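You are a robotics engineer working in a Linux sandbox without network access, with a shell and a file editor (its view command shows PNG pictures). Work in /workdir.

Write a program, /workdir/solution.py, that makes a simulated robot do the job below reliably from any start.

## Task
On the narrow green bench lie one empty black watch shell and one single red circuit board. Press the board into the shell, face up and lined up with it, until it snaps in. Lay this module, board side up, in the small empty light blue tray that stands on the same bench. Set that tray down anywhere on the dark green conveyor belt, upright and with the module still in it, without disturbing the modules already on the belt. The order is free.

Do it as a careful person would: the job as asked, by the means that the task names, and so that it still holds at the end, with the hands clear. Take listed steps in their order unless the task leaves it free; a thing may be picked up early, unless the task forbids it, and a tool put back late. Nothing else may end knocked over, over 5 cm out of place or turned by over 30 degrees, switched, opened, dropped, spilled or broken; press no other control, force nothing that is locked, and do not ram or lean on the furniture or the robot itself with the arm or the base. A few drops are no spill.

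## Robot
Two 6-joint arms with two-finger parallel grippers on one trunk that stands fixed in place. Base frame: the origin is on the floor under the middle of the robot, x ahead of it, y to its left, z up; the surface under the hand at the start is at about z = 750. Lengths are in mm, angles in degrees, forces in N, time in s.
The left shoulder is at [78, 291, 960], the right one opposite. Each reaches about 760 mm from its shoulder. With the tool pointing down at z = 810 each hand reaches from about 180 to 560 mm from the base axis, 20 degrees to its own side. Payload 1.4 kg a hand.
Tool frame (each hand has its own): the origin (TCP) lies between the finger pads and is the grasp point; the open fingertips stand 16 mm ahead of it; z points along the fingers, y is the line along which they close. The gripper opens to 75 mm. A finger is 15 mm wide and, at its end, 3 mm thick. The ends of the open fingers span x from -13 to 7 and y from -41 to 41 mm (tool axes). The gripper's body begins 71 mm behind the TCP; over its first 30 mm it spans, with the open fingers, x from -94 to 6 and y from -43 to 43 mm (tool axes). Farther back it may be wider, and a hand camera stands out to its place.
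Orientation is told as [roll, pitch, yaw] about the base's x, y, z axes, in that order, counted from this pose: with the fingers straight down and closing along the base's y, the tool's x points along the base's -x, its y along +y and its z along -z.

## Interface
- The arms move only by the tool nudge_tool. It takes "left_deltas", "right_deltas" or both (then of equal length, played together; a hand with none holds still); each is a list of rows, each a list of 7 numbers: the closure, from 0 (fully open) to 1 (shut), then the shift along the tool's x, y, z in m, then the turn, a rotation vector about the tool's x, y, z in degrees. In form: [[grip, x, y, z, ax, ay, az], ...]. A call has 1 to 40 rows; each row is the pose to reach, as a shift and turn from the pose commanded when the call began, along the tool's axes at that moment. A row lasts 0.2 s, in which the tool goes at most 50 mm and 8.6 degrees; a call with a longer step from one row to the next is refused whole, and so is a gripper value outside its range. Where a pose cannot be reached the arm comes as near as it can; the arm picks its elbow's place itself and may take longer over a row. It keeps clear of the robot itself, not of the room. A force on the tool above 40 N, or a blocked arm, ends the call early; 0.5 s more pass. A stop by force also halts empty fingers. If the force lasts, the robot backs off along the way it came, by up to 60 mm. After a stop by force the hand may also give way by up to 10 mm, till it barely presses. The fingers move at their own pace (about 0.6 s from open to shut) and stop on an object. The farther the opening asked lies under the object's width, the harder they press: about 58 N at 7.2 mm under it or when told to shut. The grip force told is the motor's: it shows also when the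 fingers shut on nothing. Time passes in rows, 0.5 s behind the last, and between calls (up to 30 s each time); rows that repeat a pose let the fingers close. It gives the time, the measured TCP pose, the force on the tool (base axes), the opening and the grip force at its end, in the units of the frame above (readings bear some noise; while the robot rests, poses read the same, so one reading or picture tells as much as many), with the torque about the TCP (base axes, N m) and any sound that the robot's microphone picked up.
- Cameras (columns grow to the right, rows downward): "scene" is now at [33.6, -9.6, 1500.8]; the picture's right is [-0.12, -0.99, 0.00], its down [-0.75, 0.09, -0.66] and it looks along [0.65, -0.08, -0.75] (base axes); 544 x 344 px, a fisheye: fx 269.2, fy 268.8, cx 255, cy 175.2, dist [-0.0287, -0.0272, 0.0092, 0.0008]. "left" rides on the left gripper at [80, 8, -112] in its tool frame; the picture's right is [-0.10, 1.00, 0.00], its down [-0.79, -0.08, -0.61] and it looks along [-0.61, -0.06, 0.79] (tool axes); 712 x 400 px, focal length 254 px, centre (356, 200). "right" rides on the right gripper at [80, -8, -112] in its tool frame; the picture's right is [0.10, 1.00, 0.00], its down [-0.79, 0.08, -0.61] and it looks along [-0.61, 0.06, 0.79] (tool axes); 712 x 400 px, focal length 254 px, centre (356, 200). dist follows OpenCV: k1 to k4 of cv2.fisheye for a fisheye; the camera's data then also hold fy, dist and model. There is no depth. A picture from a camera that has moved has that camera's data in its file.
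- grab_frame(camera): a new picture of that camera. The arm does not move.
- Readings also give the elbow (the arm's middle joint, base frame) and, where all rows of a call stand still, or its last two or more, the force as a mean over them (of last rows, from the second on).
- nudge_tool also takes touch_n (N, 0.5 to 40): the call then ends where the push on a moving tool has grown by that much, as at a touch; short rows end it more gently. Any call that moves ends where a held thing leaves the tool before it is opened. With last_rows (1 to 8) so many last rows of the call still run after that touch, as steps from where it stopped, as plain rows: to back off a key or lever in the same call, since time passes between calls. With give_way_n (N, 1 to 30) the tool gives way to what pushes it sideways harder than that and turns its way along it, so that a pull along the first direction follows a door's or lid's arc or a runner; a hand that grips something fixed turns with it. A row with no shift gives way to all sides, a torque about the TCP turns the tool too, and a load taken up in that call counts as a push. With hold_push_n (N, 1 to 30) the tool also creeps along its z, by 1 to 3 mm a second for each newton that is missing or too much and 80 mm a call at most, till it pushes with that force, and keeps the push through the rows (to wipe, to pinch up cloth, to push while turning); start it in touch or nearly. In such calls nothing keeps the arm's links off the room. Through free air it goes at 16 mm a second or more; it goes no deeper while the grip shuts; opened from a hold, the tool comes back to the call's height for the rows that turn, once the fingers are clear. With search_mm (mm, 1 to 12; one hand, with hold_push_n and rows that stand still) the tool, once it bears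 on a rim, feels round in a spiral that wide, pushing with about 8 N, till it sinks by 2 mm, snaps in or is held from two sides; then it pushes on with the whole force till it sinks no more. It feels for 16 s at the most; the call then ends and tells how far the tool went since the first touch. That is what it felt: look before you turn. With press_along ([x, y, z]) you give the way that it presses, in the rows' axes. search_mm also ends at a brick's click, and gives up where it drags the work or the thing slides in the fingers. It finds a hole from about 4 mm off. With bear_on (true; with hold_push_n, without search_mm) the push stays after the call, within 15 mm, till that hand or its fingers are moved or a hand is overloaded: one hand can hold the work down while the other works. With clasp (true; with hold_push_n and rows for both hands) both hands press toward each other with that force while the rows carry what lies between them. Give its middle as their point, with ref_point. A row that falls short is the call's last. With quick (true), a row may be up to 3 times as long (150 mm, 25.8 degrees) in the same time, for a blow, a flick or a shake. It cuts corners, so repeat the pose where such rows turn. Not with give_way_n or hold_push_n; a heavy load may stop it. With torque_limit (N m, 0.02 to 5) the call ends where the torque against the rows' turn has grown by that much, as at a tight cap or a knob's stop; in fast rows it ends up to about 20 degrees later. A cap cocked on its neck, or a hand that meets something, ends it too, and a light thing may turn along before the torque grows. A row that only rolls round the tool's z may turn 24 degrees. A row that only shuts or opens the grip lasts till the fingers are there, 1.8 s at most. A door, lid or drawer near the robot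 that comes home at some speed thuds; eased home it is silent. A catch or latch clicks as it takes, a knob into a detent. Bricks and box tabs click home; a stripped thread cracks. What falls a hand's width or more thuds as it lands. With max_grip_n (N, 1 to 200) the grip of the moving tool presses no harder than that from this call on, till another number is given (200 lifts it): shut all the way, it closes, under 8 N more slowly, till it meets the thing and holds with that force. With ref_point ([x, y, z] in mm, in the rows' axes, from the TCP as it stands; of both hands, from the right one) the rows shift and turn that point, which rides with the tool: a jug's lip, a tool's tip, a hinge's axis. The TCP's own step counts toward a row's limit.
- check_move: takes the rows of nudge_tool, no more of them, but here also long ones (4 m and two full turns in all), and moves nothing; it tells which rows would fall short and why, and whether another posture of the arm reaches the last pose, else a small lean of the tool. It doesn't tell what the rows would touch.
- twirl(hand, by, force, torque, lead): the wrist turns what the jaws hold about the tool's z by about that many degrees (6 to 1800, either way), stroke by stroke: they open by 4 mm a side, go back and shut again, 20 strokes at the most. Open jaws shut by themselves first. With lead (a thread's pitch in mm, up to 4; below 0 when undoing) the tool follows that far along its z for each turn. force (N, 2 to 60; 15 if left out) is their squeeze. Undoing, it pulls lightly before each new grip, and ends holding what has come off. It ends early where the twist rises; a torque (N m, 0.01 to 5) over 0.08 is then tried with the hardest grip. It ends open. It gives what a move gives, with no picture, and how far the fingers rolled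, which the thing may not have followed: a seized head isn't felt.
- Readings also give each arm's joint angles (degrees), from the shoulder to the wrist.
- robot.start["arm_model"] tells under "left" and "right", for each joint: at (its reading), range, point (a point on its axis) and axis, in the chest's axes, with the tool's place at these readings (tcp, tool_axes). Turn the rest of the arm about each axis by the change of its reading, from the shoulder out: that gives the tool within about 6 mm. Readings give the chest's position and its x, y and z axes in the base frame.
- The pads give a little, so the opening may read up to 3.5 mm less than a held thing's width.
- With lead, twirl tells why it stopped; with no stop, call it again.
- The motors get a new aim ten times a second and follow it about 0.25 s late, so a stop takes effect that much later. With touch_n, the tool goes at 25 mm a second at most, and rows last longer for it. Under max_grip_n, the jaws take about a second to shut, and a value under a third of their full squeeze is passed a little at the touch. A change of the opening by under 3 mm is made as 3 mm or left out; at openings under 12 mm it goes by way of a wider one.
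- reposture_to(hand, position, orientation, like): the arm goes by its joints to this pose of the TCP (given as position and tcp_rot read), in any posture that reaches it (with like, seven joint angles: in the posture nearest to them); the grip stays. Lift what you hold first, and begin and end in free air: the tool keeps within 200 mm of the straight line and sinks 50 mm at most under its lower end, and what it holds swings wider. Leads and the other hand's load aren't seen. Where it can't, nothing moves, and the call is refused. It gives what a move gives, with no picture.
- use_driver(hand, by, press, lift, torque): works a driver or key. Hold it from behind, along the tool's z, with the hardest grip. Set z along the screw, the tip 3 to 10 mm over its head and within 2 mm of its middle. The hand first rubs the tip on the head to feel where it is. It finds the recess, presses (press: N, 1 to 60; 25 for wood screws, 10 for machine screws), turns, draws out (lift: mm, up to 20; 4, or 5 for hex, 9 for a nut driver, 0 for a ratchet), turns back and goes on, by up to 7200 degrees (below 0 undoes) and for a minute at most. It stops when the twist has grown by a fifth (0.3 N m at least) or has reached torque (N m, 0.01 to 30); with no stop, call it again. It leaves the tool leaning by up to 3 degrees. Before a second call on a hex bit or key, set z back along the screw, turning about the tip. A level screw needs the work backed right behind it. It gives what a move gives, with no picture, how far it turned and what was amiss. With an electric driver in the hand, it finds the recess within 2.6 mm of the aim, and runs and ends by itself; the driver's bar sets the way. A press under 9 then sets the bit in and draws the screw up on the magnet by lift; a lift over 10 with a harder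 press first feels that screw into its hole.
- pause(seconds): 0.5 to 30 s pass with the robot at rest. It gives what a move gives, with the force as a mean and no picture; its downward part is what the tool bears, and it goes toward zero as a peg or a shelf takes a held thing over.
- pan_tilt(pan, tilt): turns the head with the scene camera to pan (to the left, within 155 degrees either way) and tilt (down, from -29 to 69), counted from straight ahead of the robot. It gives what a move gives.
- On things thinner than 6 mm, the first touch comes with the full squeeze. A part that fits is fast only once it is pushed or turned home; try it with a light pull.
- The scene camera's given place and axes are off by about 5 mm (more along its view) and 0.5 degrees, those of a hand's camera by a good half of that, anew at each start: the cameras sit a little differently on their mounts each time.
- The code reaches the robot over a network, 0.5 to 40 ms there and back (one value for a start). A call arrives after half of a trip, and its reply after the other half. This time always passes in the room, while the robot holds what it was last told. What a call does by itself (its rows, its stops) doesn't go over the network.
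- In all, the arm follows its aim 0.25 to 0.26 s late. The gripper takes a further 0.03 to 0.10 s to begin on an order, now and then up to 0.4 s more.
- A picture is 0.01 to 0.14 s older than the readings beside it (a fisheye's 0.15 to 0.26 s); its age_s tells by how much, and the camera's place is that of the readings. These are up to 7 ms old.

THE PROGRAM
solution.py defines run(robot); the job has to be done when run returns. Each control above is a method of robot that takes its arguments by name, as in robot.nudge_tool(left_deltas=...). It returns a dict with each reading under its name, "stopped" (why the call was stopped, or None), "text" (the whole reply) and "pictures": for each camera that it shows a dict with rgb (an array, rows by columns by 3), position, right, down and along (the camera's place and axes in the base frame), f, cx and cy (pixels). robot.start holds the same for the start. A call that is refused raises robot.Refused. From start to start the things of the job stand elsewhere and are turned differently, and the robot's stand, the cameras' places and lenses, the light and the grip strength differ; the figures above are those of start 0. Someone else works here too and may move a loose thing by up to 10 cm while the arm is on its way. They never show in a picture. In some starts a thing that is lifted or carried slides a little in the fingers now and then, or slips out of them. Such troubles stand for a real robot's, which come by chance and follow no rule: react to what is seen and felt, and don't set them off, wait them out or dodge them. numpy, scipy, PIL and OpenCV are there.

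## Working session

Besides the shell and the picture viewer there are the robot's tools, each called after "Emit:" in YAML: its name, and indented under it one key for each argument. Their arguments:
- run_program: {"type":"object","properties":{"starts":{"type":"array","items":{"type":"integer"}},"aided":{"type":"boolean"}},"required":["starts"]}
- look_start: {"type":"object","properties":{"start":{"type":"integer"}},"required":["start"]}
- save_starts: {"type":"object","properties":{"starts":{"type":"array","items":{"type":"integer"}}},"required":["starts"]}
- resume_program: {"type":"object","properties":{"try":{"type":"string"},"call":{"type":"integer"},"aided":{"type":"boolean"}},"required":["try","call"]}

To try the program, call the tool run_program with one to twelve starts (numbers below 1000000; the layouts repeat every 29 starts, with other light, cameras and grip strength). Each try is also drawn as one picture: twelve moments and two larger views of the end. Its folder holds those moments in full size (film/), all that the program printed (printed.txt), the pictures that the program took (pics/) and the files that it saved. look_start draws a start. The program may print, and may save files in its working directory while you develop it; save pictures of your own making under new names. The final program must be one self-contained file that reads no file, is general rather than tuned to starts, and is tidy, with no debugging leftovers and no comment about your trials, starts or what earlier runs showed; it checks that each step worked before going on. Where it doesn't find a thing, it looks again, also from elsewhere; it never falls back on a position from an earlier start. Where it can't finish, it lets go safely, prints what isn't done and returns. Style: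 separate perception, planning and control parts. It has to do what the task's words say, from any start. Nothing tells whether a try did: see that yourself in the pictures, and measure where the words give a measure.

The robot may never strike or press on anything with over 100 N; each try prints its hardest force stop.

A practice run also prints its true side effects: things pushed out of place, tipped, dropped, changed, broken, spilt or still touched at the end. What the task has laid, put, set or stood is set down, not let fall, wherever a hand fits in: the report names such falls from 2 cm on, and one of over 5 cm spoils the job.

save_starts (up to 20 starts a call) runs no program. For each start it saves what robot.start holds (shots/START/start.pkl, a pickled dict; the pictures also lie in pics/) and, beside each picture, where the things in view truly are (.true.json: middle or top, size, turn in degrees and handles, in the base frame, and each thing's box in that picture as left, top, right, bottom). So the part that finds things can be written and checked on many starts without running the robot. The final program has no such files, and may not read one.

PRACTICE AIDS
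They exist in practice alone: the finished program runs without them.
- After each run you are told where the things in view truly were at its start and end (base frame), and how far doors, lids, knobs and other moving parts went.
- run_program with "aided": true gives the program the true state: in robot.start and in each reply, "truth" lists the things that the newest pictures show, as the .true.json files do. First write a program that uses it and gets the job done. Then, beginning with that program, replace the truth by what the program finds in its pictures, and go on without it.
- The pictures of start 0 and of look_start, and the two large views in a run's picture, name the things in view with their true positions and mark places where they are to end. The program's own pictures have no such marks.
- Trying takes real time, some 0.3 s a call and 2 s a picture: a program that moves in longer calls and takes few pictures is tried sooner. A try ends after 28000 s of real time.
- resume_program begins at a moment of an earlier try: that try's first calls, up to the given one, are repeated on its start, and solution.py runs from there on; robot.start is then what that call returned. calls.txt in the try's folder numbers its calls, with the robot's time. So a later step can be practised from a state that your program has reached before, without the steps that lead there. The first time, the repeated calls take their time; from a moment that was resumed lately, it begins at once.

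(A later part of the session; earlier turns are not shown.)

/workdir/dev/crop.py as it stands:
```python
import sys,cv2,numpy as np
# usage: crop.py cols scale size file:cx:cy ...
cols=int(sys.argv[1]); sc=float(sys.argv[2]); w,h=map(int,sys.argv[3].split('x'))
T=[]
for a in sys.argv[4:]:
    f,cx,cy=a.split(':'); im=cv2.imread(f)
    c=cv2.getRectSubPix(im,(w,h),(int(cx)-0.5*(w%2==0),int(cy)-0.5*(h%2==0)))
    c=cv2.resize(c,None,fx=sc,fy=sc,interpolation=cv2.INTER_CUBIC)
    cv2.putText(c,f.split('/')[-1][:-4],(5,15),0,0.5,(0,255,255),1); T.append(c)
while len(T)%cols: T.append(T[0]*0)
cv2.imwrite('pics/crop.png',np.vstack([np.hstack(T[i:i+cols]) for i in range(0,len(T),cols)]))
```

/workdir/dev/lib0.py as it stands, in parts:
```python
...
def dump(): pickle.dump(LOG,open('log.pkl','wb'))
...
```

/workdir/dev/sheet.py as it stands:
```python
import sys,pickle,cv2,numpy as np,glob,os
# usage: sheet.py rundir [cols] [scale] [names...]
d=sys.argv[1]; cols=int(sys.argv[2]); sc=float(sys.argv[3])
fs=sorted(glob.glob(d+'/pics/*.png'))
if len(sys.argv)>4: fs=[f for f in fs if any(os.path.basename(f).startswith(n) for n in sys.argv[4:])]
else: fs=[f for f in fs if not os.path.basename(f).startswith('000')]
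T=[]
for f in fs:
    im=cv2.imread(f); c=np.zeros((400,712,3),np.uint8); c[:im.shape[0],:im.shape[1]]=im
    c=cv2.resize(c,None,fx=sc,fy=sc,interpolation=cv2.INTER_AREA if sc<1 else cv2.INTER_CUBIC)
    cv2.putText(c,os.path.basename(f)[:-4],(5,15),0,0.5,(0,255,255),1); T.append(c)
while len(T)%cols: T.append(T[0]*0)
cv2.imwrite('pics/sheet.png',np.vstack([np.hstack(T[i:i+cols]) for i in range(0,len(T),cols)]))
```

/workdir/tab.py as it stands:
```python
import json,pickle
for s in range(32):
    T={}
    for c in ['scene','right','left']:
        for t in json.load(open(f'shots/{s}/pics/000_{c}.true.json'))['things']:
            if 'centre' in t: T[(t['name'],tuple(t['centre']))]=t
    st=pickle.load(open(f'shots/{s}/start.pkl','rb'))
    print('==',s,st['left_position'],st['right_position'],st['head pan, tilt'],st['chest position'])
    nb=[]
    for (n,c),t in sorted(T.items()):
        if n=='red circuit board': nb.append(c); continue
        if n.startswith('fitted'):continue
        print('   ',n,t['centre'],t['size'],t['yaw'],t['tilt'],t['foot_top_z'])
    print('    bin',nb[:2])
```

View /workdir/pics/crop.png

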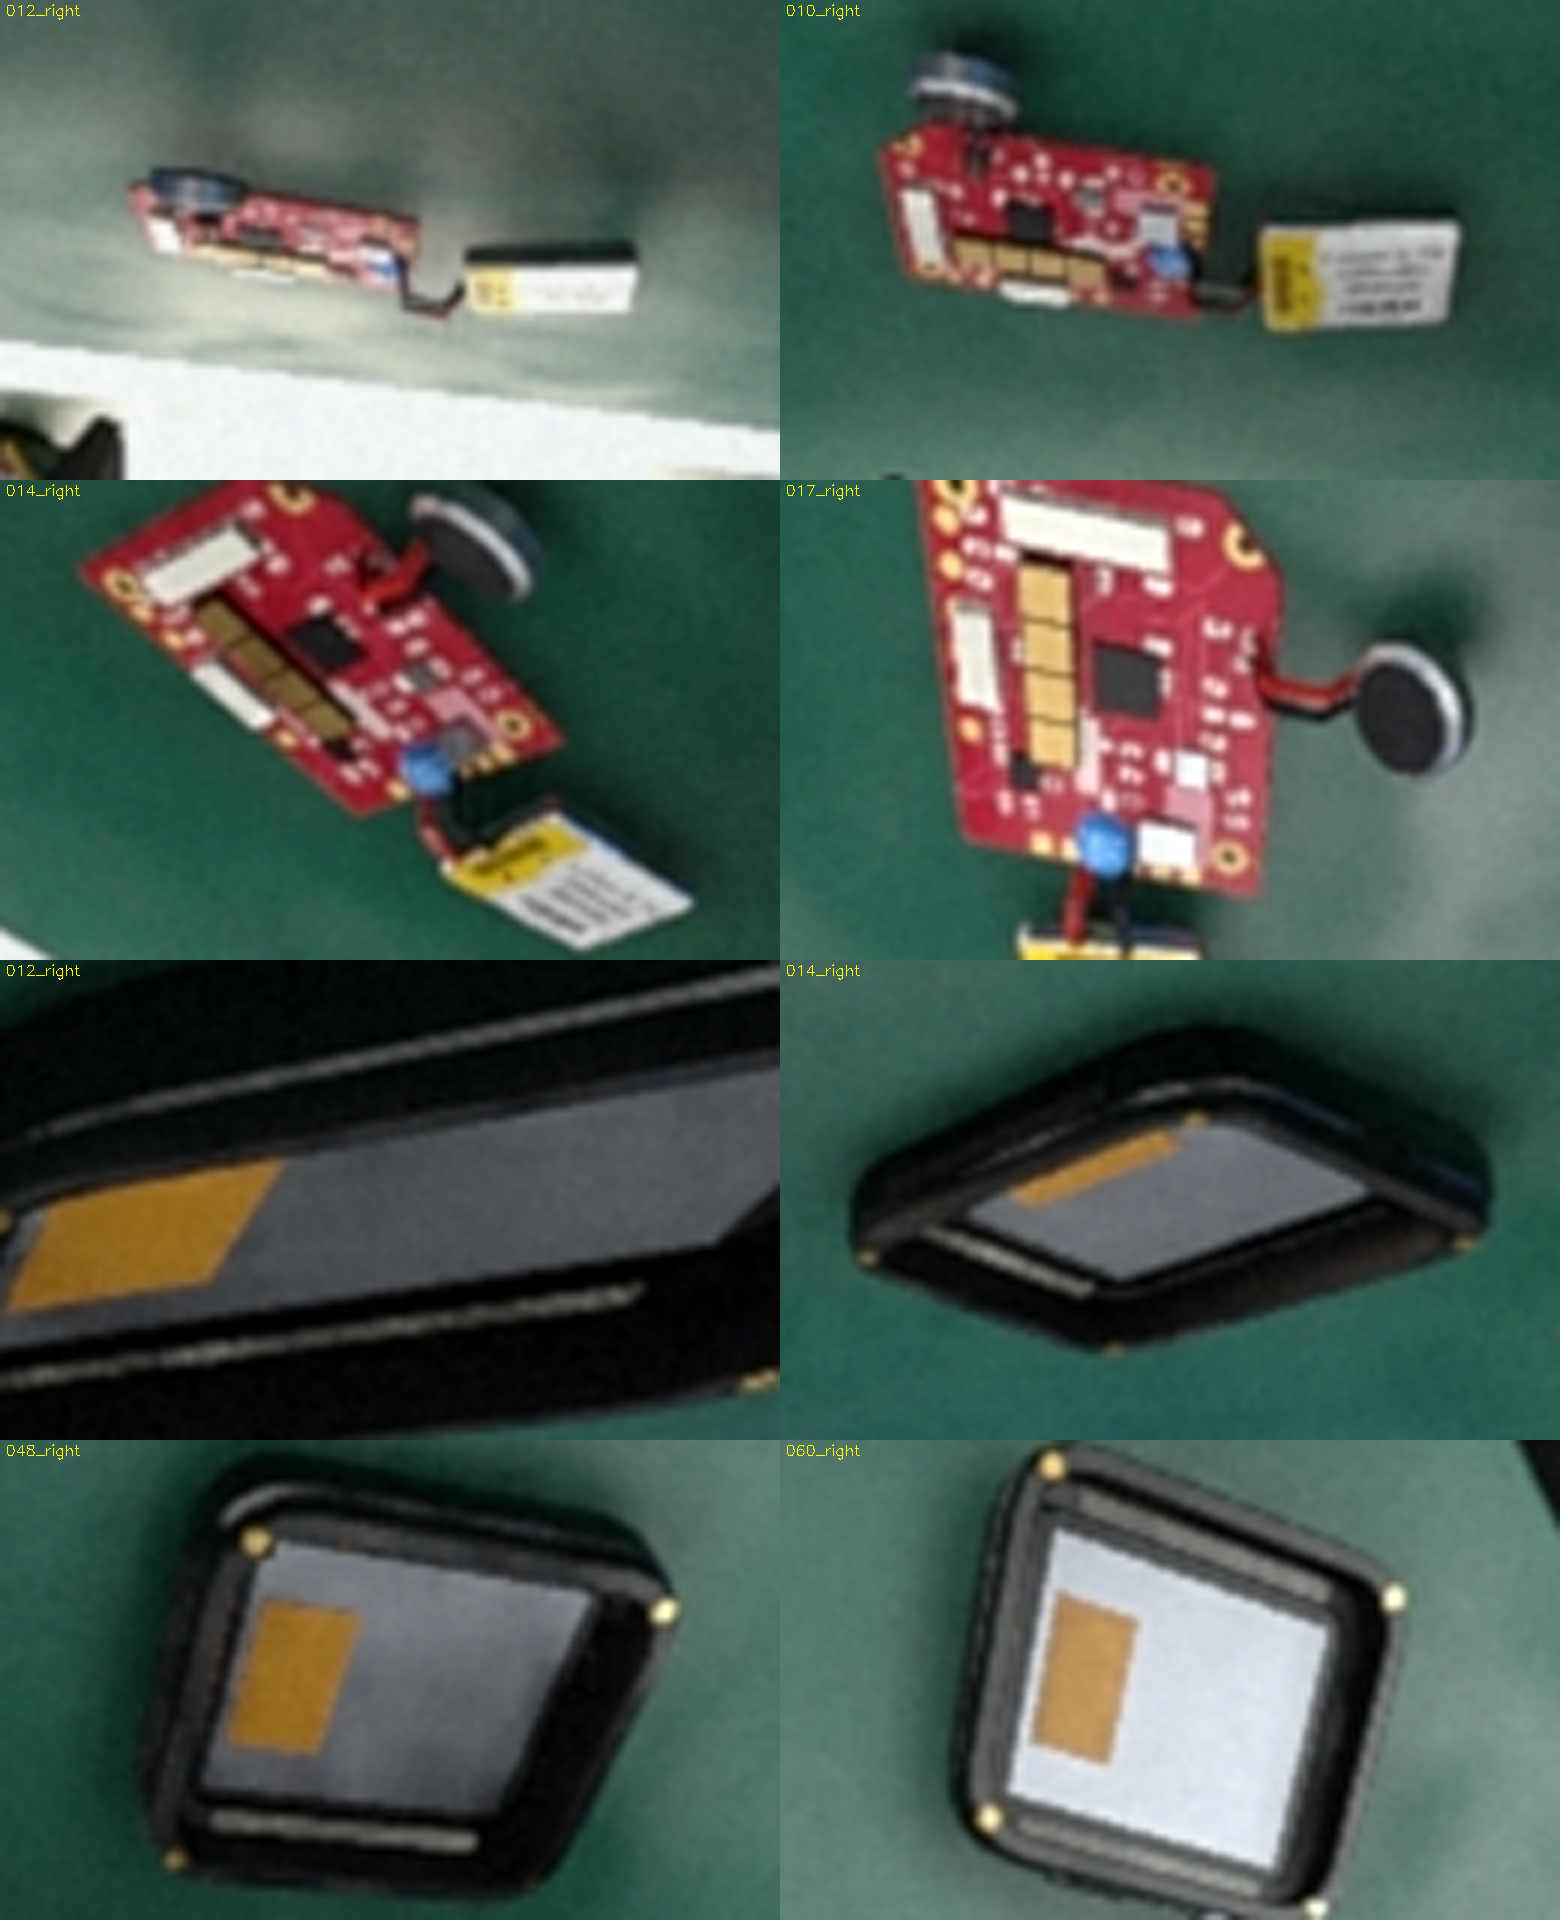

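```bash
cd /workdir; cat > dev/rect.py <<'E'
import cv2,numpy as np,json
def cam(f):
    j=json.load(open(f+'.json')); return cv2.imread(f+'.png'),np.array(j['position']),np.array([j['right'],j['down'],j['along']]),j['f']
def rect(f,X,yaw,z,rng,s=14):
    im,p,R,F=cam(f)
    xs=np.arange(rng[0],rng[1],1/s); ys=np.arange(rng[3],rng[2],-1/s)
    gx,gy=np.meshgrid(xs,ys); c,sn=np.cos(np.radians(yaw)),np.sin(np.radians(yaw))
    P=np.stack([X[0]+c*gx-sn*gy,X[1]+sn*gx+c*gy,gx*0+z],-1)
    Q=(P-p)@R.T
    o=cv2.remap(im,(F*Q[...,0]/Q[...,2]+355.5).astype('f4'),(F*Q[...,1]/Q[...,2]+199.5).astype('f4'),cv2.INTER_CUBIC)
    for x in range(-60,60,10):
        cv2.line(o,(int((x-rng[0])*s),0),(int((x-rng[0])*s),8),(0,255,255),1); cv2.putText(o,str(x),(int((x-rng[0])*s),20),0,0.4,(0,255,255))
        cv2.line(o,(0,int((rng[3]-x)*s)),(8,int((rng[3]-x)*s)),(0,255,255),1); cv2.putText(o,str(x),(10,int((rng[3]-x)*s)),0,0.4,(0,255,255))
    return o
if __name__=='__main__':
    a=rect('runs/004_start0/pics/006_right',[362,-127],90,751,(-40,40,-32,28),11)
    b=rect('runs/005_start0/pics/019_right',[362,-127],90,751,(-40,40,-32,28),11)
    c=rect('runs/005_start0/pics/060_right',[258,-46],126,759,(-40,40,-30,30),11)
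    d=rect('runs/005_start0/pics/039_right',[258,-46],126,759,(-40,40,-30,30),11)
    cv2.imwrite('pics/crop.png',np.vstack([np.hstack([a,b]),np.hstack([c,d])]))
E
python3 dev/rect.py
```

```text
(no output)
```

View /workdir/pics/crop.png

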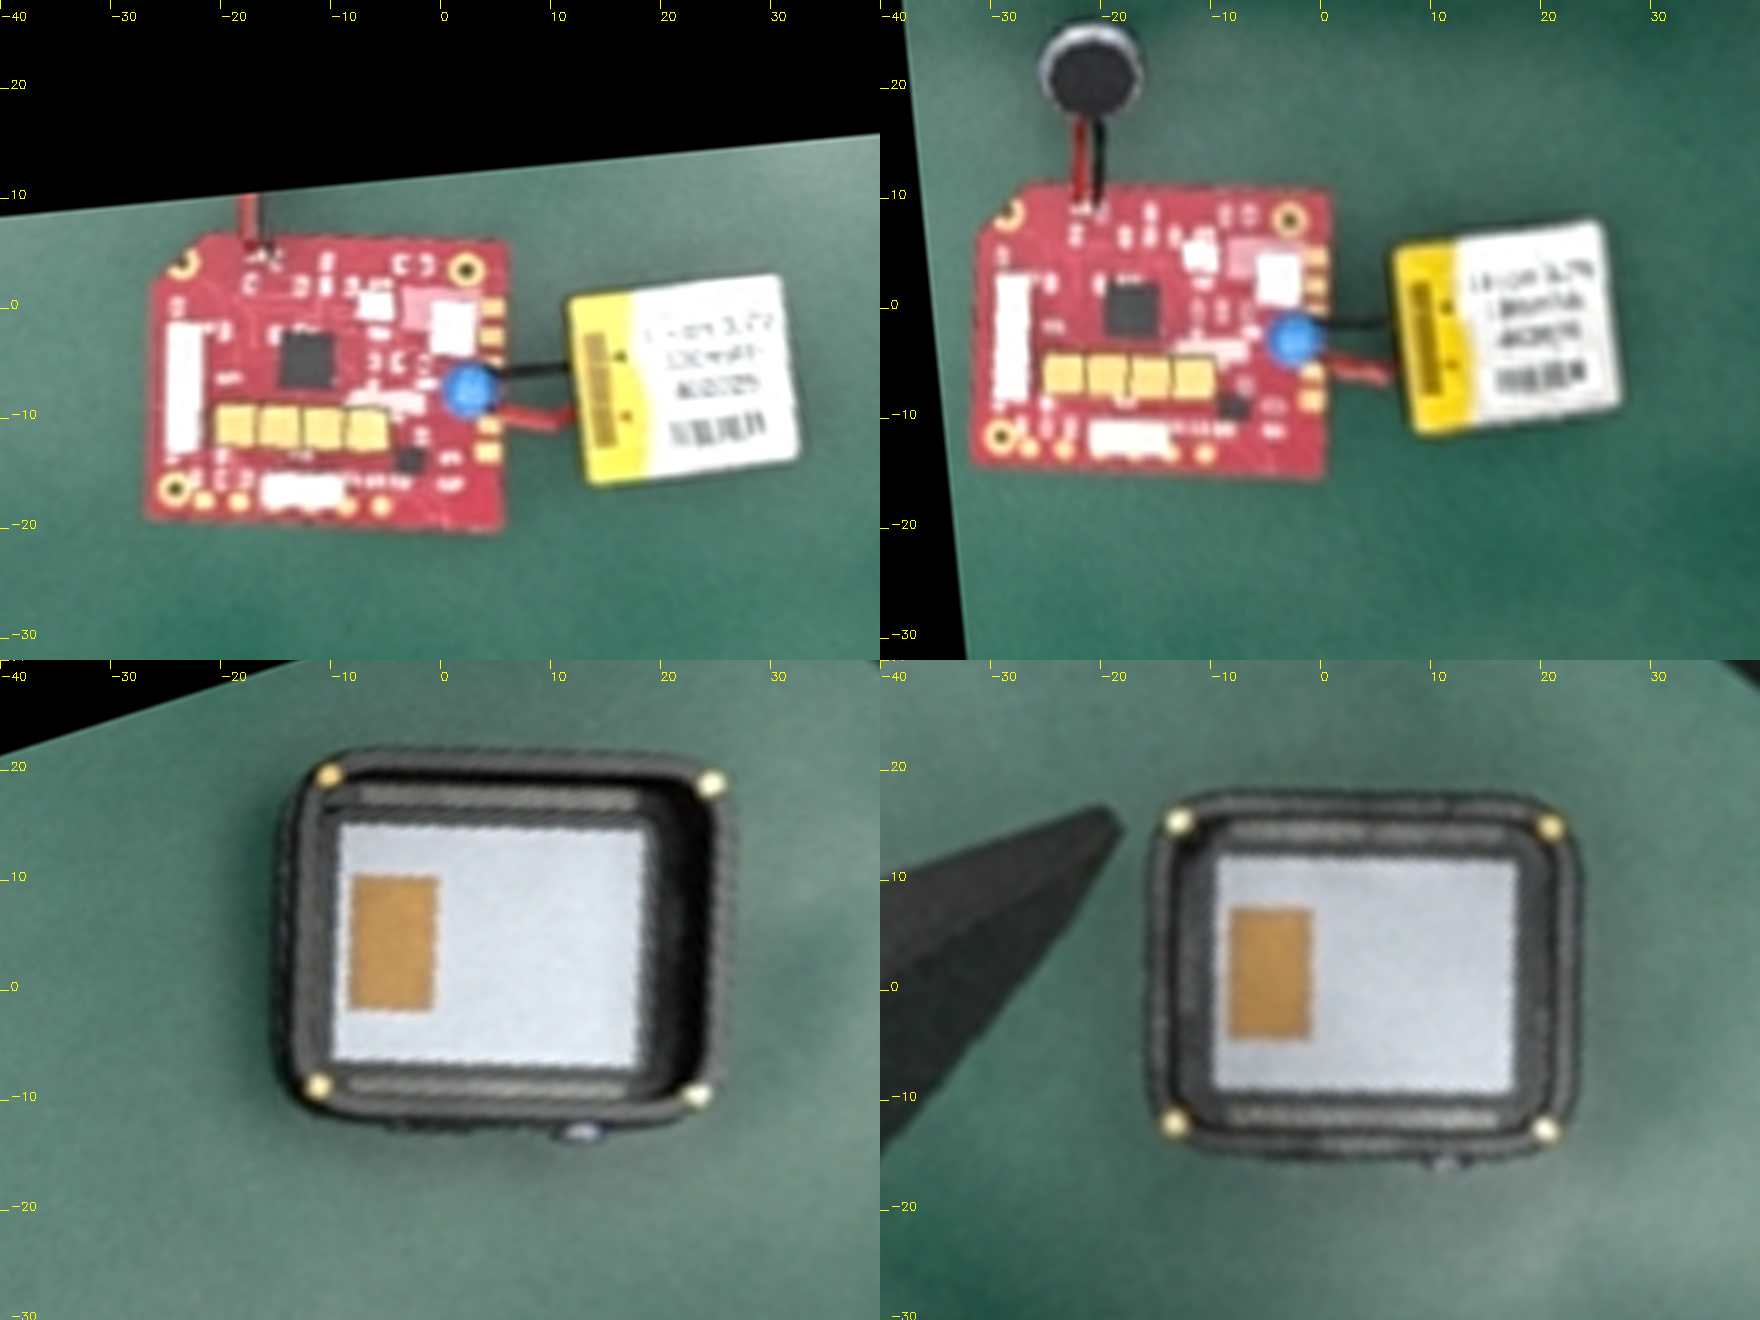

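```bash
cd /workdir
cat > dev/fit0.py <<'E'
import numpy as np, cv2, json
from scipy.special import ndtr
from scipy.spatial.transform import Rotation as Rot
def rect(x,y,w,h,a=0.):
    c,s=np.cos(np.radians(a)),np.sin(np.radians(a))
    return np.array([[-w,-h],[w,-h],[w,h],[-w,h]])/2@np.array([[c,s],[-s,c]])+[x,y]
def disc(x,y,r,n=10):
    t=np.arange(n)*2*np.pi/n
    return np.c_[np.cos(t),np.sin(t)]*r+[x,y]
def rrect(w,h,r,n=4):
    t=np.linspace(0,np.pi/2,n)
    return np.vstack([np.c_[np.cos(t+k*np.pi/2),np.sin(t+k*np.pi/2)]*r+[sx*(w/2-r),sy*(h/2-r)] for k,(sx,sy) in enumerate([(1,1),(-1,1),(-1,-1),(1,-1)])])
def at(o,*zs): return np.vstack([np.c_[o,np.full(len(o),z)] for z in zs])
def cover(uv,shape,blur):
    hull=uv[cv2.convexHull(uv.astype('f4'),returnPoints=False)[:,0]]
    lo=np.maximum(np.floor(hull.min(0)-3*blur).astype(int),0); hi=np.minimum(np.ceil(hull.max(0)+3*blur).astype(int)+1,shape[::-1])
    if (hi<=lo).any() or len(hull)<3: return None,None
    e=np.roll(hull,-1,0)-hull; n=np.c_[-e[:,1],e[:,0]]/(np.linalg.norm(e,axis=1)[:,None]+1e-9)/blur
    d=(n[:,0,None]*(np.arange(lo[0],hi[0])-hull[:,0,None]))[:,None,:]+(n[:,1,None]*(np.arange(lo[1],hi[1])-hull[:,1,None]))[:,:,None]
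    return (slice(lo[1],hi[1]),slice(lo[0],hi[0])),ndtr(d.min(0))
def render(layers,R,t,K,org,shape,blur):
    """layers: (material, pts, mode) ; returns materials x h x w"""
    names=sorted({l[0] for l in layers}); W=np.zeros((len(names),)+shape); free=np.ones(shape)
    def proj(P):
        Q=P@R.T+t; return K[0]*Q[:,:2]/Q[:,2:]+[K[1]-org[0],K[2]-org[1]]
    window=None
    for l in layers:
        if len(l)>2 and l[2]=='window':
            window=np.zeros(shape); s,a=cover(proj(l[1]),shape,blur)
            if s: window[s]=a
    for l in layers[::-1]:
        s,a=cover(proj(l[1]),shape,blur)
        if s is None: continue
        if len(l)>2 and l[2]=='inside': a=np.minimum(a,window[s])
        a=a*free[s]; W[names.index(l[0])][s]+=a; free[s]-=a
    return W,free
def design(W,free):
    h,w=free.shape; y,x=np.mgrid[-1:1:h*1j,-1:1:w*1j]
    return np.concatenate([W,[free,free*x,free*y,free*x*y,free*x*x,free*y*y]]).reshape(-1,h*w).T
class View:
    def __init__(s,img,K,R,t,layers,mask=None):
        s.img=img.astype(float); s.K=K; s.R=R; s.t=t; s.blur=0.7; s.mask=mask; s.roi(layers)
    def roi(s,layers,pad=6):
        Q=np.vstack([l[1] for l in layers])@s.R.T+s.t; uv=s.K[0]*Q[:,:2]/Q[:,2:]+s.K[1:]
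        lo=np.maximum(np.floor(uv.min(0)-pad).astype(int),0); hi=np.minimum(np.ceil(uv.max(0)+pad).astype(int),s.img.shape[1::-1])
        s.org=lo; s.shape=(hi[1]-lo[1],hi[0]-lo[0]); s.sl=(slice(lo[1],hi[1]),slice(lo[0],hi[0]))
    def A(s,layers,d=np.zeros(6),blur=None):
        return design(*render(layers,s.R@Rot.from_rotvec(d[:3]).as_matrix(),s.t+s.R@d[3:],s.K,s.org,s.shape,blur or s.blur))
    def lin(s,layers,extra=0):
        I=s.img[s.sl]
        if extra: I=cv2.GaussianBlur(s.img,(0,0),extra)[s.sl]
        I=I.reshape(-1,3); b=np.hypot(s.blur,extra)
        A=s.A(layers,blur=b); obj=(1-A[:,-6]).reshape(s.shape)
        w0=(cv2.dilate((obj>0.3).astype('u1'),np.ones((7,7)))>0).ravel()*1.
        if s.mask is not None: w0=w0*s.mask[s.sl].ravel()
        w=w0
        for _ in range(3):
            C=np.linalg.solve(A.T@(A*w[:,None])+1e-3*np.eye(A.shape[1]),A.T@(I*w[:,None]))
            r=I-A@C; w=w0/(1+(r**2).sum(1)/40**2)
        s.C=C; s.w=w; s.r=r; s.A0=A; s.b=b; s.cost=(w0*np.log1p((r**2).sum(1)/40**2)).sum()/w0.sum()
        s.Q=np.linalg.solve(A.T@(A*w[:,None])+1e-3*np.eye(A.shape[1]),A.T*w)
        return (r*np.sqrt(w)[:,None]).ravel()
    def col(s,A1,h):
        D=(A1-s.A0)@s.C/h; D=D-s.A0@(s.Q@D)
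        return (D*np.sqrt(s.w)[:,None]).ravel()
    def Jpose(s,layers):
        H=[2e-3]*3+[0.03]*3
        return np.array([s.col(s.A(layers,np.eye(6)[k]*H[k],s.b),H[k]) for k in range(6)]).T
    def step(s,d): s.t=s.t+s.R@d[3:]; s.R=s.R@Rot.from_rotvec(d[:3]).as_matrix()
    def fit(s,layers,sched=(3,3,2,2,1,1,0,0,0,0,0)):
        for e in sched:
            s.roi(layers); r=s.lin(layers,e); J=s.Jpose(layers); H=J.T@J
            lam=np.diag([1e6]*2+[1e3]+[10]*3)*(e*e+0.01)
            s.step(np.linalg.solve(H+lam,J.T@r))
        s.roi(layers); s.lin(layers)
    def show(s,z=4,size=(110,130)):
        m=(s.A0@s.C).reshape(s.shape+(3,)); I=s.img[s.sl]
        o=np.zeros((size[0],size[1]*2,3)); h=min(size[0],s.shape[0]); w=min(size[1],s.shape[1])
        o[:h,:w]=I[:h,:w]; o[:h,size[1]:size[1]+w]=(128+(I-m)*(s.w>0).reshape(s.shape+(1,)))[:h,:w]
        return cv2.resize(np.clip(o,0,255).astype('u1'),None,fx=z,fy=z,interpolation=cv2.INTER_NEAREST)
SHELL=dict(L=39,W=33,r=6,Lb=38,Wb=32,zm=3,Lt=38.6,Wt=32.6,l=35.2,w=29.2,ri=4,zf=2.5,dl=28.5,dw=22.5,dx=0,zd=3,px=-9,pl=8,pw=12,gl=26,gy=13,gw=1.6,gz=4,sx=17,sy=13.8,sr=1.1,sz=9.1,H=9)
def shell(p):
    g=type('P',(),p)
    L=[('wall',np.vstack([at(rrect(g.Lb,g.Wb,g.r),0),at(rrect(g.L,g.W,g.r),g.zm),at(rrect(g.Lt,g.Wt,g.r),g.H)])),('rim',at(rrect(g.Lt,g.Wt,g.r),g.H)),('inner',at(rrect(g.l,g.w,g.ri),g.H),'window'),
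       ('floor',at(rrect(g.l,g.w,g.ri),g.zf),'inside'),('display',at(rect(g.dx,0,g.dl,g.dw),g.zd),'inside'),('patch',at(rect(g.px,0,g.pl,g.pw),g.zd+0.1),'inside')]
    L+=[(f'glue{k}',at(rect(0,k*g.gy,g.gl,g.gw),g.gz),'inside') for k in (-1,1)]
    L+=[(f'stud{i}{j}',at(disc(i*g.sx,j*g.sy,g.sr),g.sz)) for i in (-1,1) for j in (-1,1)]
    return L
BOARD=dict(L=32,W=26,ch=4.2,c1x=-12.7,c1y=-1,c1l=3,c1w=11.5,c1z=1.2,c2x=-1.7,c2y=-9.8,c2l=7,c2w=2.8,c2z=1.2,ux=-1.7,uy=1.7,ul=5,uz=.8,gx=-1.7,gy=-4.2,gl=15.4,gw=3.6,gz=1,
  s1x=4.4,s1y=6.8,s1l=3,s1z=.8,s2x=11.5,s2y=5,s2l=3.9,s2w=4.6,s2z=1.2,kx=7.7,ky=-6.7,kl=2.5,bx=13,by=-.5,br=2.4,bz=1,r1x=-13.2,r1y=-10.2,r2x=12.5,r2y=10.2,r3x=-13.2,r3y=10,rr=1.5,
  px=10,py=6.5,pl=6.4,pw=3.6,qx=5.5,qy=-1.7,ql=6.5,qw=1.6,
  ax=32,ay=.5,al=19,aw=17,aa=7,az=3,ap=0,ar=0,ah=3,yl=5.8,mx=-5.8,my=23.3,mr=4.5,mz=5,mp=0)
def board(p):
    g=type('P',(),p); l,w=g.L/2,g.W/2
    pcb=np.array([[-l,-w],[l,-w],[l,w],[-l+g.ch,w],[-l,w-g.ch]])
    L=[('pcb',at(pcb,-.8,0)),('pink',at(rect(g.px,g.py,g.pl,g.pw),0)),('print',at(rect(g.qx,g.qy,g.ql,g.qw),0))]
    for x,y in ((g.r1x,g.r1y),(g.r2x,g.r2y),(g.r3x,g.r3y)): L+=[('gold',at(disc(x,y,g.rr),0)),('hole',at(disc(x,y,.6,6),0))]
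    L+=[('chip',at(rect(g.ux,g.uy,g.ul,g.ul),0,g.uz)),('chip',at(rect(g.kx,g.ky,g.kl,g.kl),0,.6)),
        ('plug',at(rect(g.c1x,g.c1y,g.c1l,g.c1w),0,g.c1z)),('plug',at(rect(g.c2x,g.c2y,g.c2l,g.c2w),0,g.c2z)),
        ('chip',at(rect(g.gx,g.gy,g.gl,g.gw),0,g.gz)),('pads',at(rect(g.gx,g.gy,g.gl,g.gw),g.gz)),
        ('can',at(rect(g.s1x,g.s1y,g.s1l,g.s1l),0,g.s1z)),('can',at(rect(g.s2x,g.s2y,g.s2l,g.s2w),0,g.s2z)),('blue',at(disc(g.bx,g.by,g.br),g.bz))]
    Ra=Rot.from_euler('xyz',[g.ar,g.ap,g.aa],degrees=True).as_matrix(); f=lambda P:P@Ra.T+[g.ax,g.ay,g.az]
    L+=[('cellside',f(at(rect(0,0,g.al,g.aw),-g.ah,0))),('cell',f(at(rect(0,0,g.al,g.aw),0))),('tape',f(at(rect(-g.al/2+g.yl/2,0,g.yl,g.aw),0)))]
    Rm=Rot.from_euler('x',g.mp,degrees=True).as_matrix(); f=lambda P:P@Rm.T+[g.mx,g.my,g.mz]
    L+=[('motorside',f(at(disc(0,0,g.mr,12),-2.7,0))),('motor',f(at(disc(0,0,g.mr-.4,12),0)))]
    return L
def load(f):
    j=json.load(open(f+'.json')); return cv2.imread(f+'.png'),np.array(j['position']),np.array([j['right'],j['down'],j['along']]),np.array([j['f'],j['cx']-.5,j['cy']-.5])
def Rz(a): return Rot.from_euler('z',a,degrees=True).as_matrix()
def joint(views,fn,p,free,iters=6):
    for it in range(iters):
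        L=fn(p); Ls=[fn({**p,k:p[k]+0.03}) for k in free]; S=np.eye(len(free))*300; b=np.zeros(len(free)); keep=[]
        for v in views:
            v.roi(L); r=v.lin(L); Jp=np.c_[v.Jpose(L),v.col(v.A(L,blur=v.b+.02),.02)]; Jm=np.array([v.col(v.A(l,blur=v.b),.03) for l in Ls]).T
            Hi=np.linalg.inv(Jp.T@Jp+np.eye(7)*1e-3); X=Jp.T@Jm
            S+=Jm.T@Jm-X.T@Hi@X; b+=Jm.T@r-X.T@Hi@(Jp.T@r); keep.append((Hi,X,Jp.T@r))
        d=np.clip(np.linalg.solve(S,b),-2,2)
        for k,x in zip(free,d): p[k]=p[k]+x
        for v,(Hi,X,g) in zip(views,keep):
            e=Hi@(g-X@d); v.step(e[:6]); v.blur=float(np.clip(v.blur+e[6],.35,1.2))
        print(it,np.mean([v.cost for v in views]).round(4),np.abs(d).max().round(3),np.mean([v.blur for v in views]).round(2),flush=True)
    return p
E
cat > dev/fit1.py <<'E'
import sys; sys.path.insert(0,'dev')
from fit0 import *
import pickle
def centroid(img,uv,kind,rad=45):
    b,g,r=[img[...,i].astype(float) for i in range(3)]
    m=((r>1.5*g)&(r>70)&(r>b)&(b>0.6*g)) if kind=='b' else ((r>1.15*g)&(g>1.3*b)&(r>70))
    m=cv2.morphologyEx(m.astype('u1'),cv2.MORPH_CLOSE,np.ones((7,7) if kind=='b' else (1,1)))
    n,lab,st,ce=cv2.connectedComponentsWithStats(m)
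    c=[i for i in range(1,n) if np.hypot(*(ce[i]-uv))<rad]
    if not c: return None
    i=max(c,key=lambda i:st[i,4]); ys,xs=np.nonzero(lab==i)
    M=cv2.moments(cv2.convexHull(np.c_[xs,ys])); return np.array([M['m10'],M['m01']])/M['m00']
P5='runs/005_start0/pics/%03d_right'; P4='runs/004_start0/pics/%03d_right'
out={}
for kind,files,fn,p,X,yaw,anchor in [('b',[P5%i for i in (5,8,10,12,14,17,19,21,24,26,29,31,33,36)]+[P4%i for i in (4,6,9,11,15)],board,BOARD,[369.5,-140,751],90,[0,0,0]),
      ('s',[P5%i for i in (3,14,26,39,42,44,48,51,53,55,57,60,62,64,67,69,77)],shell,SHELL,[258,-46,750],126,[-9,0,3])]:
    V=[]
    for f in files:
        img,c,Rc,K=load(f); R=Rc@Rz(yaw); t=Rc@(np.array(X)-c); a=R@anchor+t
        uv=K[0]*a[:2]/a[2]+K[1:]; m=centroid(img,uv,kind)
        d1=a/np.linalg.norm(a); d2=np.r_[(m-K[1:])/K[0],1]; d2/=np.linalg.norm(d2)
        Q=Rot.from_rotvec(np.cross(d1,d2)).as_matrix()
        v=View(img,K,Q@R,Q@t,fn(p)); v.f=f; v.fit(fn(p)); V.append(v); print(f,round(v.cost,3),v.t.round(1),flush=True)
    out[kind]=V
    T=[v.show(2) for v in V]
    while len(T)%3: T.append(T[0]*0)
    cv2.imwrite(f'pics/fit_{kind}.png',np.vstack([np.hstack(T[i:i+3]) for i in range(0,len(T),3)]))
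pickle.dump(out,open('dev/views.pkl','wb'))
E
export OMP_NUM_THREADS=1; time python3 dev/fit1.py
```

```text
runs/005_start0/pics/005_right 0.615 [-30.2 -16.2 185.6]
runs/005_start0/pics/008_right 0.584 [-23.9 -47.5 163.6]
runs/005_start0/pics/010_right 0.502 [-23.6 -48.9 156.4]
runs/005_start0/pics/012_right 0.672 [-23.6 -49.  176.1]
runs/005_start0/pics/014_right 0.581 [-28.5 -62.6 127.6]
runs/005_start0/pics/017_right 0.738 [-17.1 -69.9 119.1]
runs/005_start0/pics/019_right 0.52 [-15.5 -86.1 140.8]
runs/005_start0/pics/021_right 0.539 [  1.1 -86.5 135.2]
runs/005_start0/pics/024_right 0.436 [  0.5 -77.  170. ]
runs/005_start0/pics/026_right 0.561 [-30.3 -64.1 148.6]
runs/005_start0/pics/029_right 0.553 [ -4.3 -37.6 171.4]
runs/005_start0/pics/031_right 0.534 [ 13.9 -42.1 171.8]
runs/005_start0/pics/033_right 0.461 [  7.6 -24.  187.4]
runs/005_start0/pics/036_right 0.405 [ -5.2 -43.4 171.6]
runs/004_start0/pics/004_right 0.541 [-14.4 -34.  182.8]
runs/004_start0/pics/006_right 0.479 [ -8.2 -80.5 130.3]
runs/004_start0/pics/009_right 0.421 [-13.1 -21.6 172.3]
runs/004_start0/pics/011_right 0.526 [  5.7 -41.9 166. ]
runs/004_start0/pics/015_right 0.514 [ -0.7 -22.2 187.2]
runs/005_start0/pics/003_right 0.228 [  3.9 -60.2 207.1]
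runs/005_start0/pics/014_right 0.138 [118.3 -40.6 137.9]
runs/005_start0/pics/026_right 0.247 [119.9 -54.5 149.7]
runs/005_start0/pics/039_right 0.2 [-15.  -26.1 177.8]
runs/005_start0/pics/042_right 0.32 [ -8.3 -48.9 157.6]
runs/005_start0/pics/044_right 0.145 [ -8.  -45.1 153.6]
runs/005_start0/pics/048_right 0.241 [  1.3 -57.3 127.8]
runs/005_start0/pics/051_right 0.26 [  9.3 -56.9 135.3]
runs/005_start0/pics/053_right 0.217 [ 14.  -71.4 151.1]
runs/005_start0/pics/055_right 0.176 [ 13.1 -59.1 158.5]
runs/005_start0/pics/057_right 0.198 [ 13.2 -50.7 176.7]
runs/005_start0/pics/060_right 0.233 [ 1.000e-01 -7.660e+01  1.463e+02]
runs/005_start0/pics/062_right 0.199 [-15.3 -49.9 166.4]
runs/005_start0/pics/064_right 0.226 [-14.7 -50.  169.6]
runs/005_start0/pics/067_right 0.197 [-15.1 -40.8 180.6]
runs/005_start0/pics/069_right 0.357 [-15.5 -56.3 151.3]
runs/005_start0/pics/077_right 0.195 [110.7 -72.  209.3]
real	0m9.853s
user	0m8.787s
sys	0m0.957s
```

View /workdir/pics/fit_b.png

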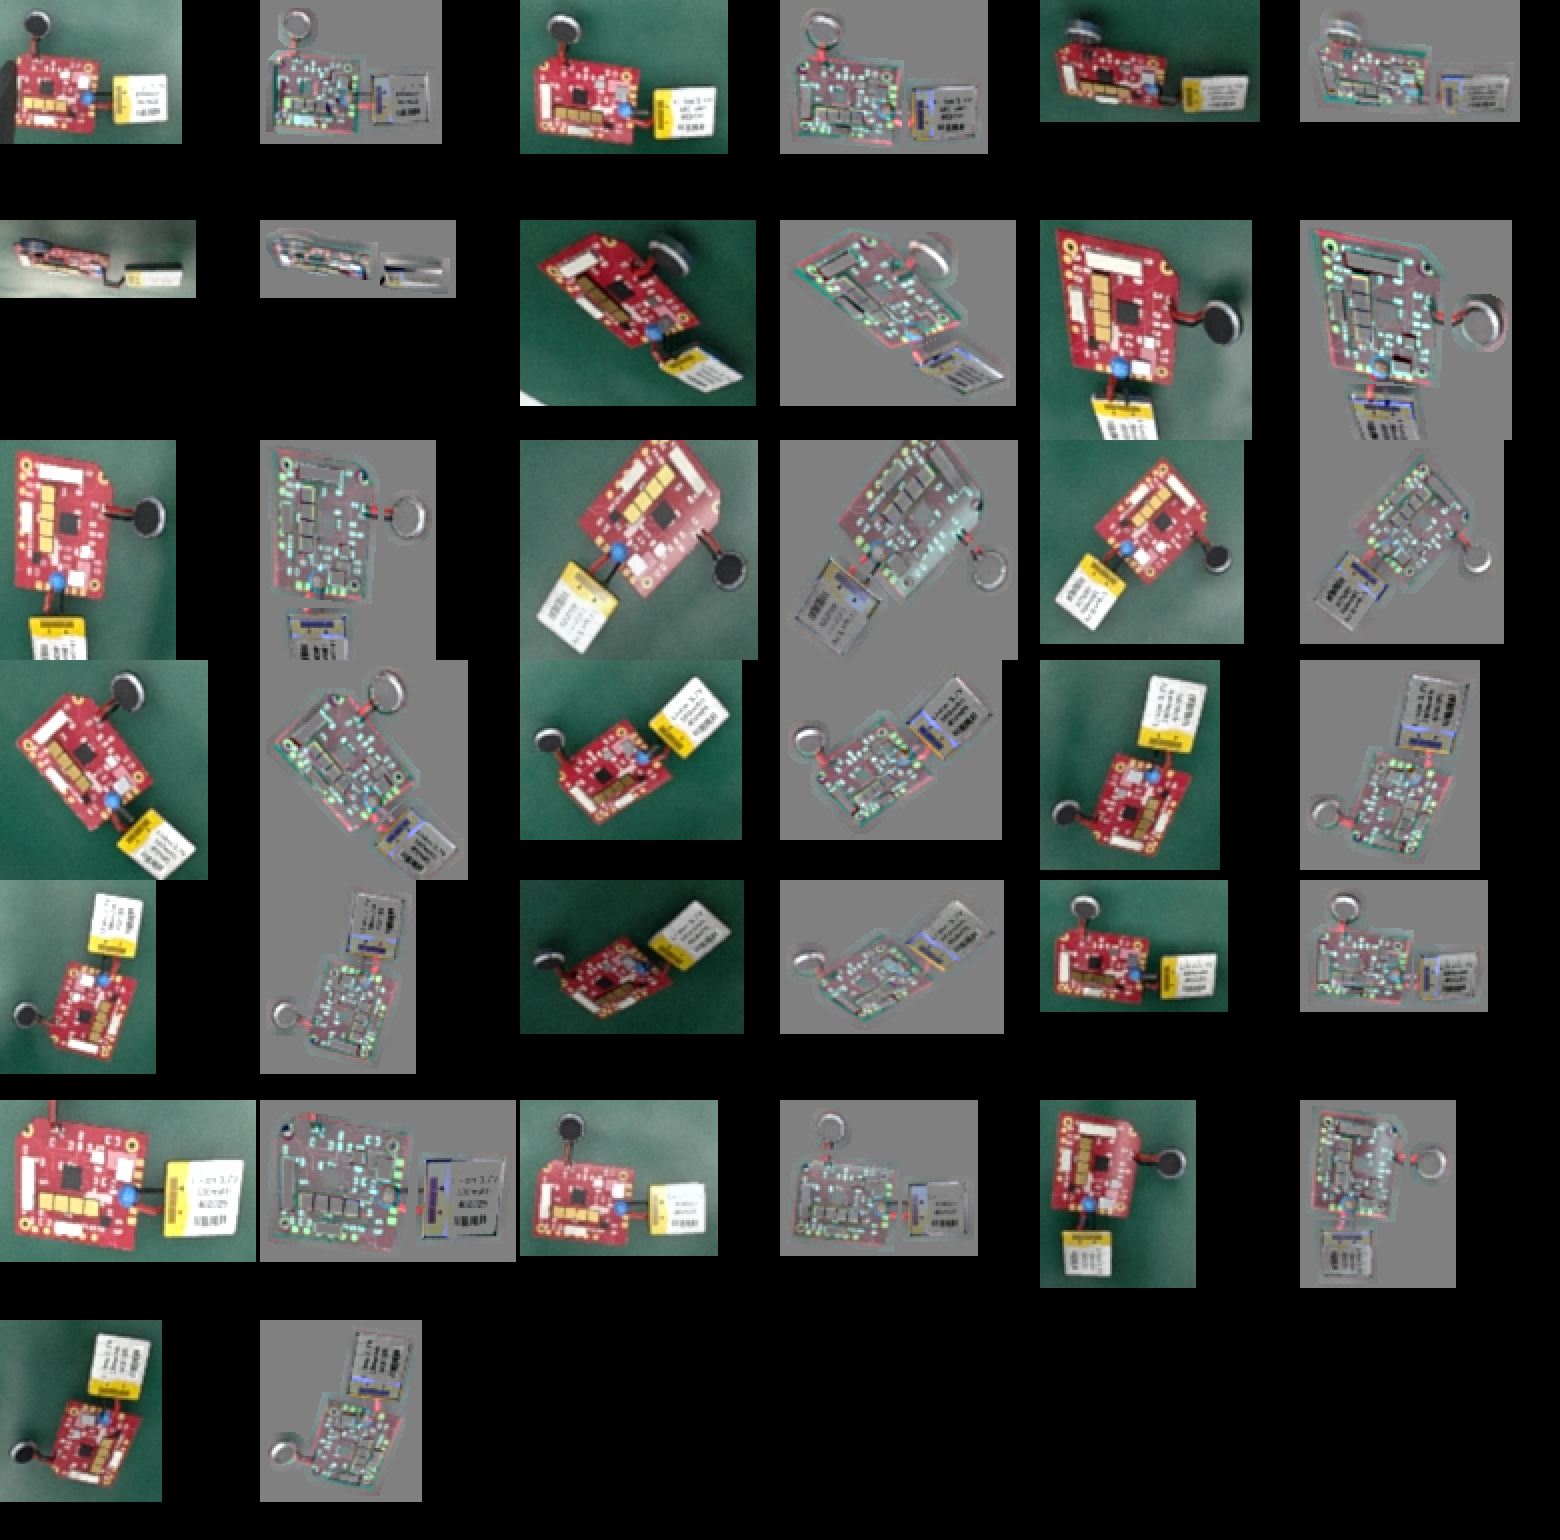

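```bash
cd /workdir; cat > dev/fit2.py <<'E'
import sys; sys.path.insert(0,'dev')
from fit0 import *
import pickle
out=pickle.load(open('dev/views.pkl','rb'))
k=sys.argv[1]
V=[v for v in out[k] if not (k=='b' and '005_right' in v.f)]
fn,p=(board,dict(BOARD)) if k=='b' else (shell,dict(SHELL))
free=[n for n in p if n not in (('L',) if k=='b' else ('sx','sz','dx'))]
if k=='b':
    W=[v for v in V if '012_' not in v.f]; p=joint(W,fn,p,free,8)
    for v in V: v.fit(fn(p))
p=joint(V,fn,p,free,14)
print({n:round(float(x),2) for n,x in p.items()})
T=[]
for v in V: v.lin(fn(p)); T.append(v.show(2))
while len(T)%3: T.append(T[0]*0)
cv2.imwrite(f'pics/fit_{k}.png',np.vstack([np.hstack(T[i:i+3]) for i in range(0,len(T),3)]))
pickle.dump((V,p),open(f'dev/views_{k}.pkl','wb'))
E
export OMP_NUM_THREADS=1; python3 dev/fit2.py b > /tmp/b.txt & python3 dev/fit2.py s | tail -4; wait; tail -4 /tmp/b.txt
```

```text
11 0.1796 0.055 0.76
12 0.1796 0.055 0.76
13 0.1796 0.055 0.76
{'L': 40.1, 'W': 33.98, 'r': 6.52, 'Lb': 39.27, 'Wb': 32.58, 'zm': 6.42, 'Lt': 38.4, 'Wt': 32.31, 'l': 35.75, 'w': 29.65, 'ri': 4.65, 'zf': 1.54, 'dl': 28.46, 'dw': 22.22, 'dx': 0.0, 'zd': 2.79, 'px': -9.04, 'pl': 8.01, 'pw': 12.53, 'gl': 25.12, 'gy': 13.46, 'gw': 1.88, 'gz': 4.1, 'sx': 17.0, 'sy': 13.86, 'sr': 0.93, 'sz': 9.1, 'H': 8.75}
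11 0.4499 0.06 0.71
12 0.4497 0.051 0.71
13 0.4498 0.038 0.71
{'L': 32.0, 'W': 26.1, 'ch': 5.05, 'c1x': -12.64, 'c1y': -0.97, 'c1l': 2.74, 'c1w': 11.35, 'c1z': 1.67, 'c2x': -1.64, 'c2y': -9.89, 'c2l': 7.31, 'c2w': 2.61, 'c2z': 1.53, 'ux': -1.8, 'uy': 1.58, 'ul': 5.02, 'uz': 0.48, 'gx': -2.04, 'gy': -4.06, 'gl': 15.49, 'gw': 3.76, 'gz': 1.45, 's1x': 4.18, 's1y': 7.23, 's1l': 3.07, 's1z': 0.97, 's2x': 11.18, 's2y': 5.17, 's2l': 3.61, 's2w': 4.36, 's2z': 2.19, 'kx': 7.73, 'ky': -6.73, 'kl': 2.55, 'bx': 12.83, 'by': -0.22, 'br': 2.67, 'bz': 1.07, 'r1x': -13.24, 'r1y': -10.24, 'r2x': 12.26, 'r2y': 10.38, 'r3x': -13.17, 'r3y': 10.12, 'rr': 1.46, 'px': 10.91, 'py': 6.8, 'pl': 8.48, 'pw': 3.85, 'qx': 5.54, 'qy': -1.68, 'ql': 6.6, 'qw': 2.17, 'ax': 31.97, 'ay': 1.55, 'al': 19.18, 'aw': 16.74, 'aa': 8.25, 'az': 1.07, 'ap': 7.01, 'ar': -1.78, 'ah': 3.75, 'yl': 5.24, 'mx': -6.29, 'my': 22.69, 'mr': 4.34, 'mz': 4.84, 'mp': 23.56}
```

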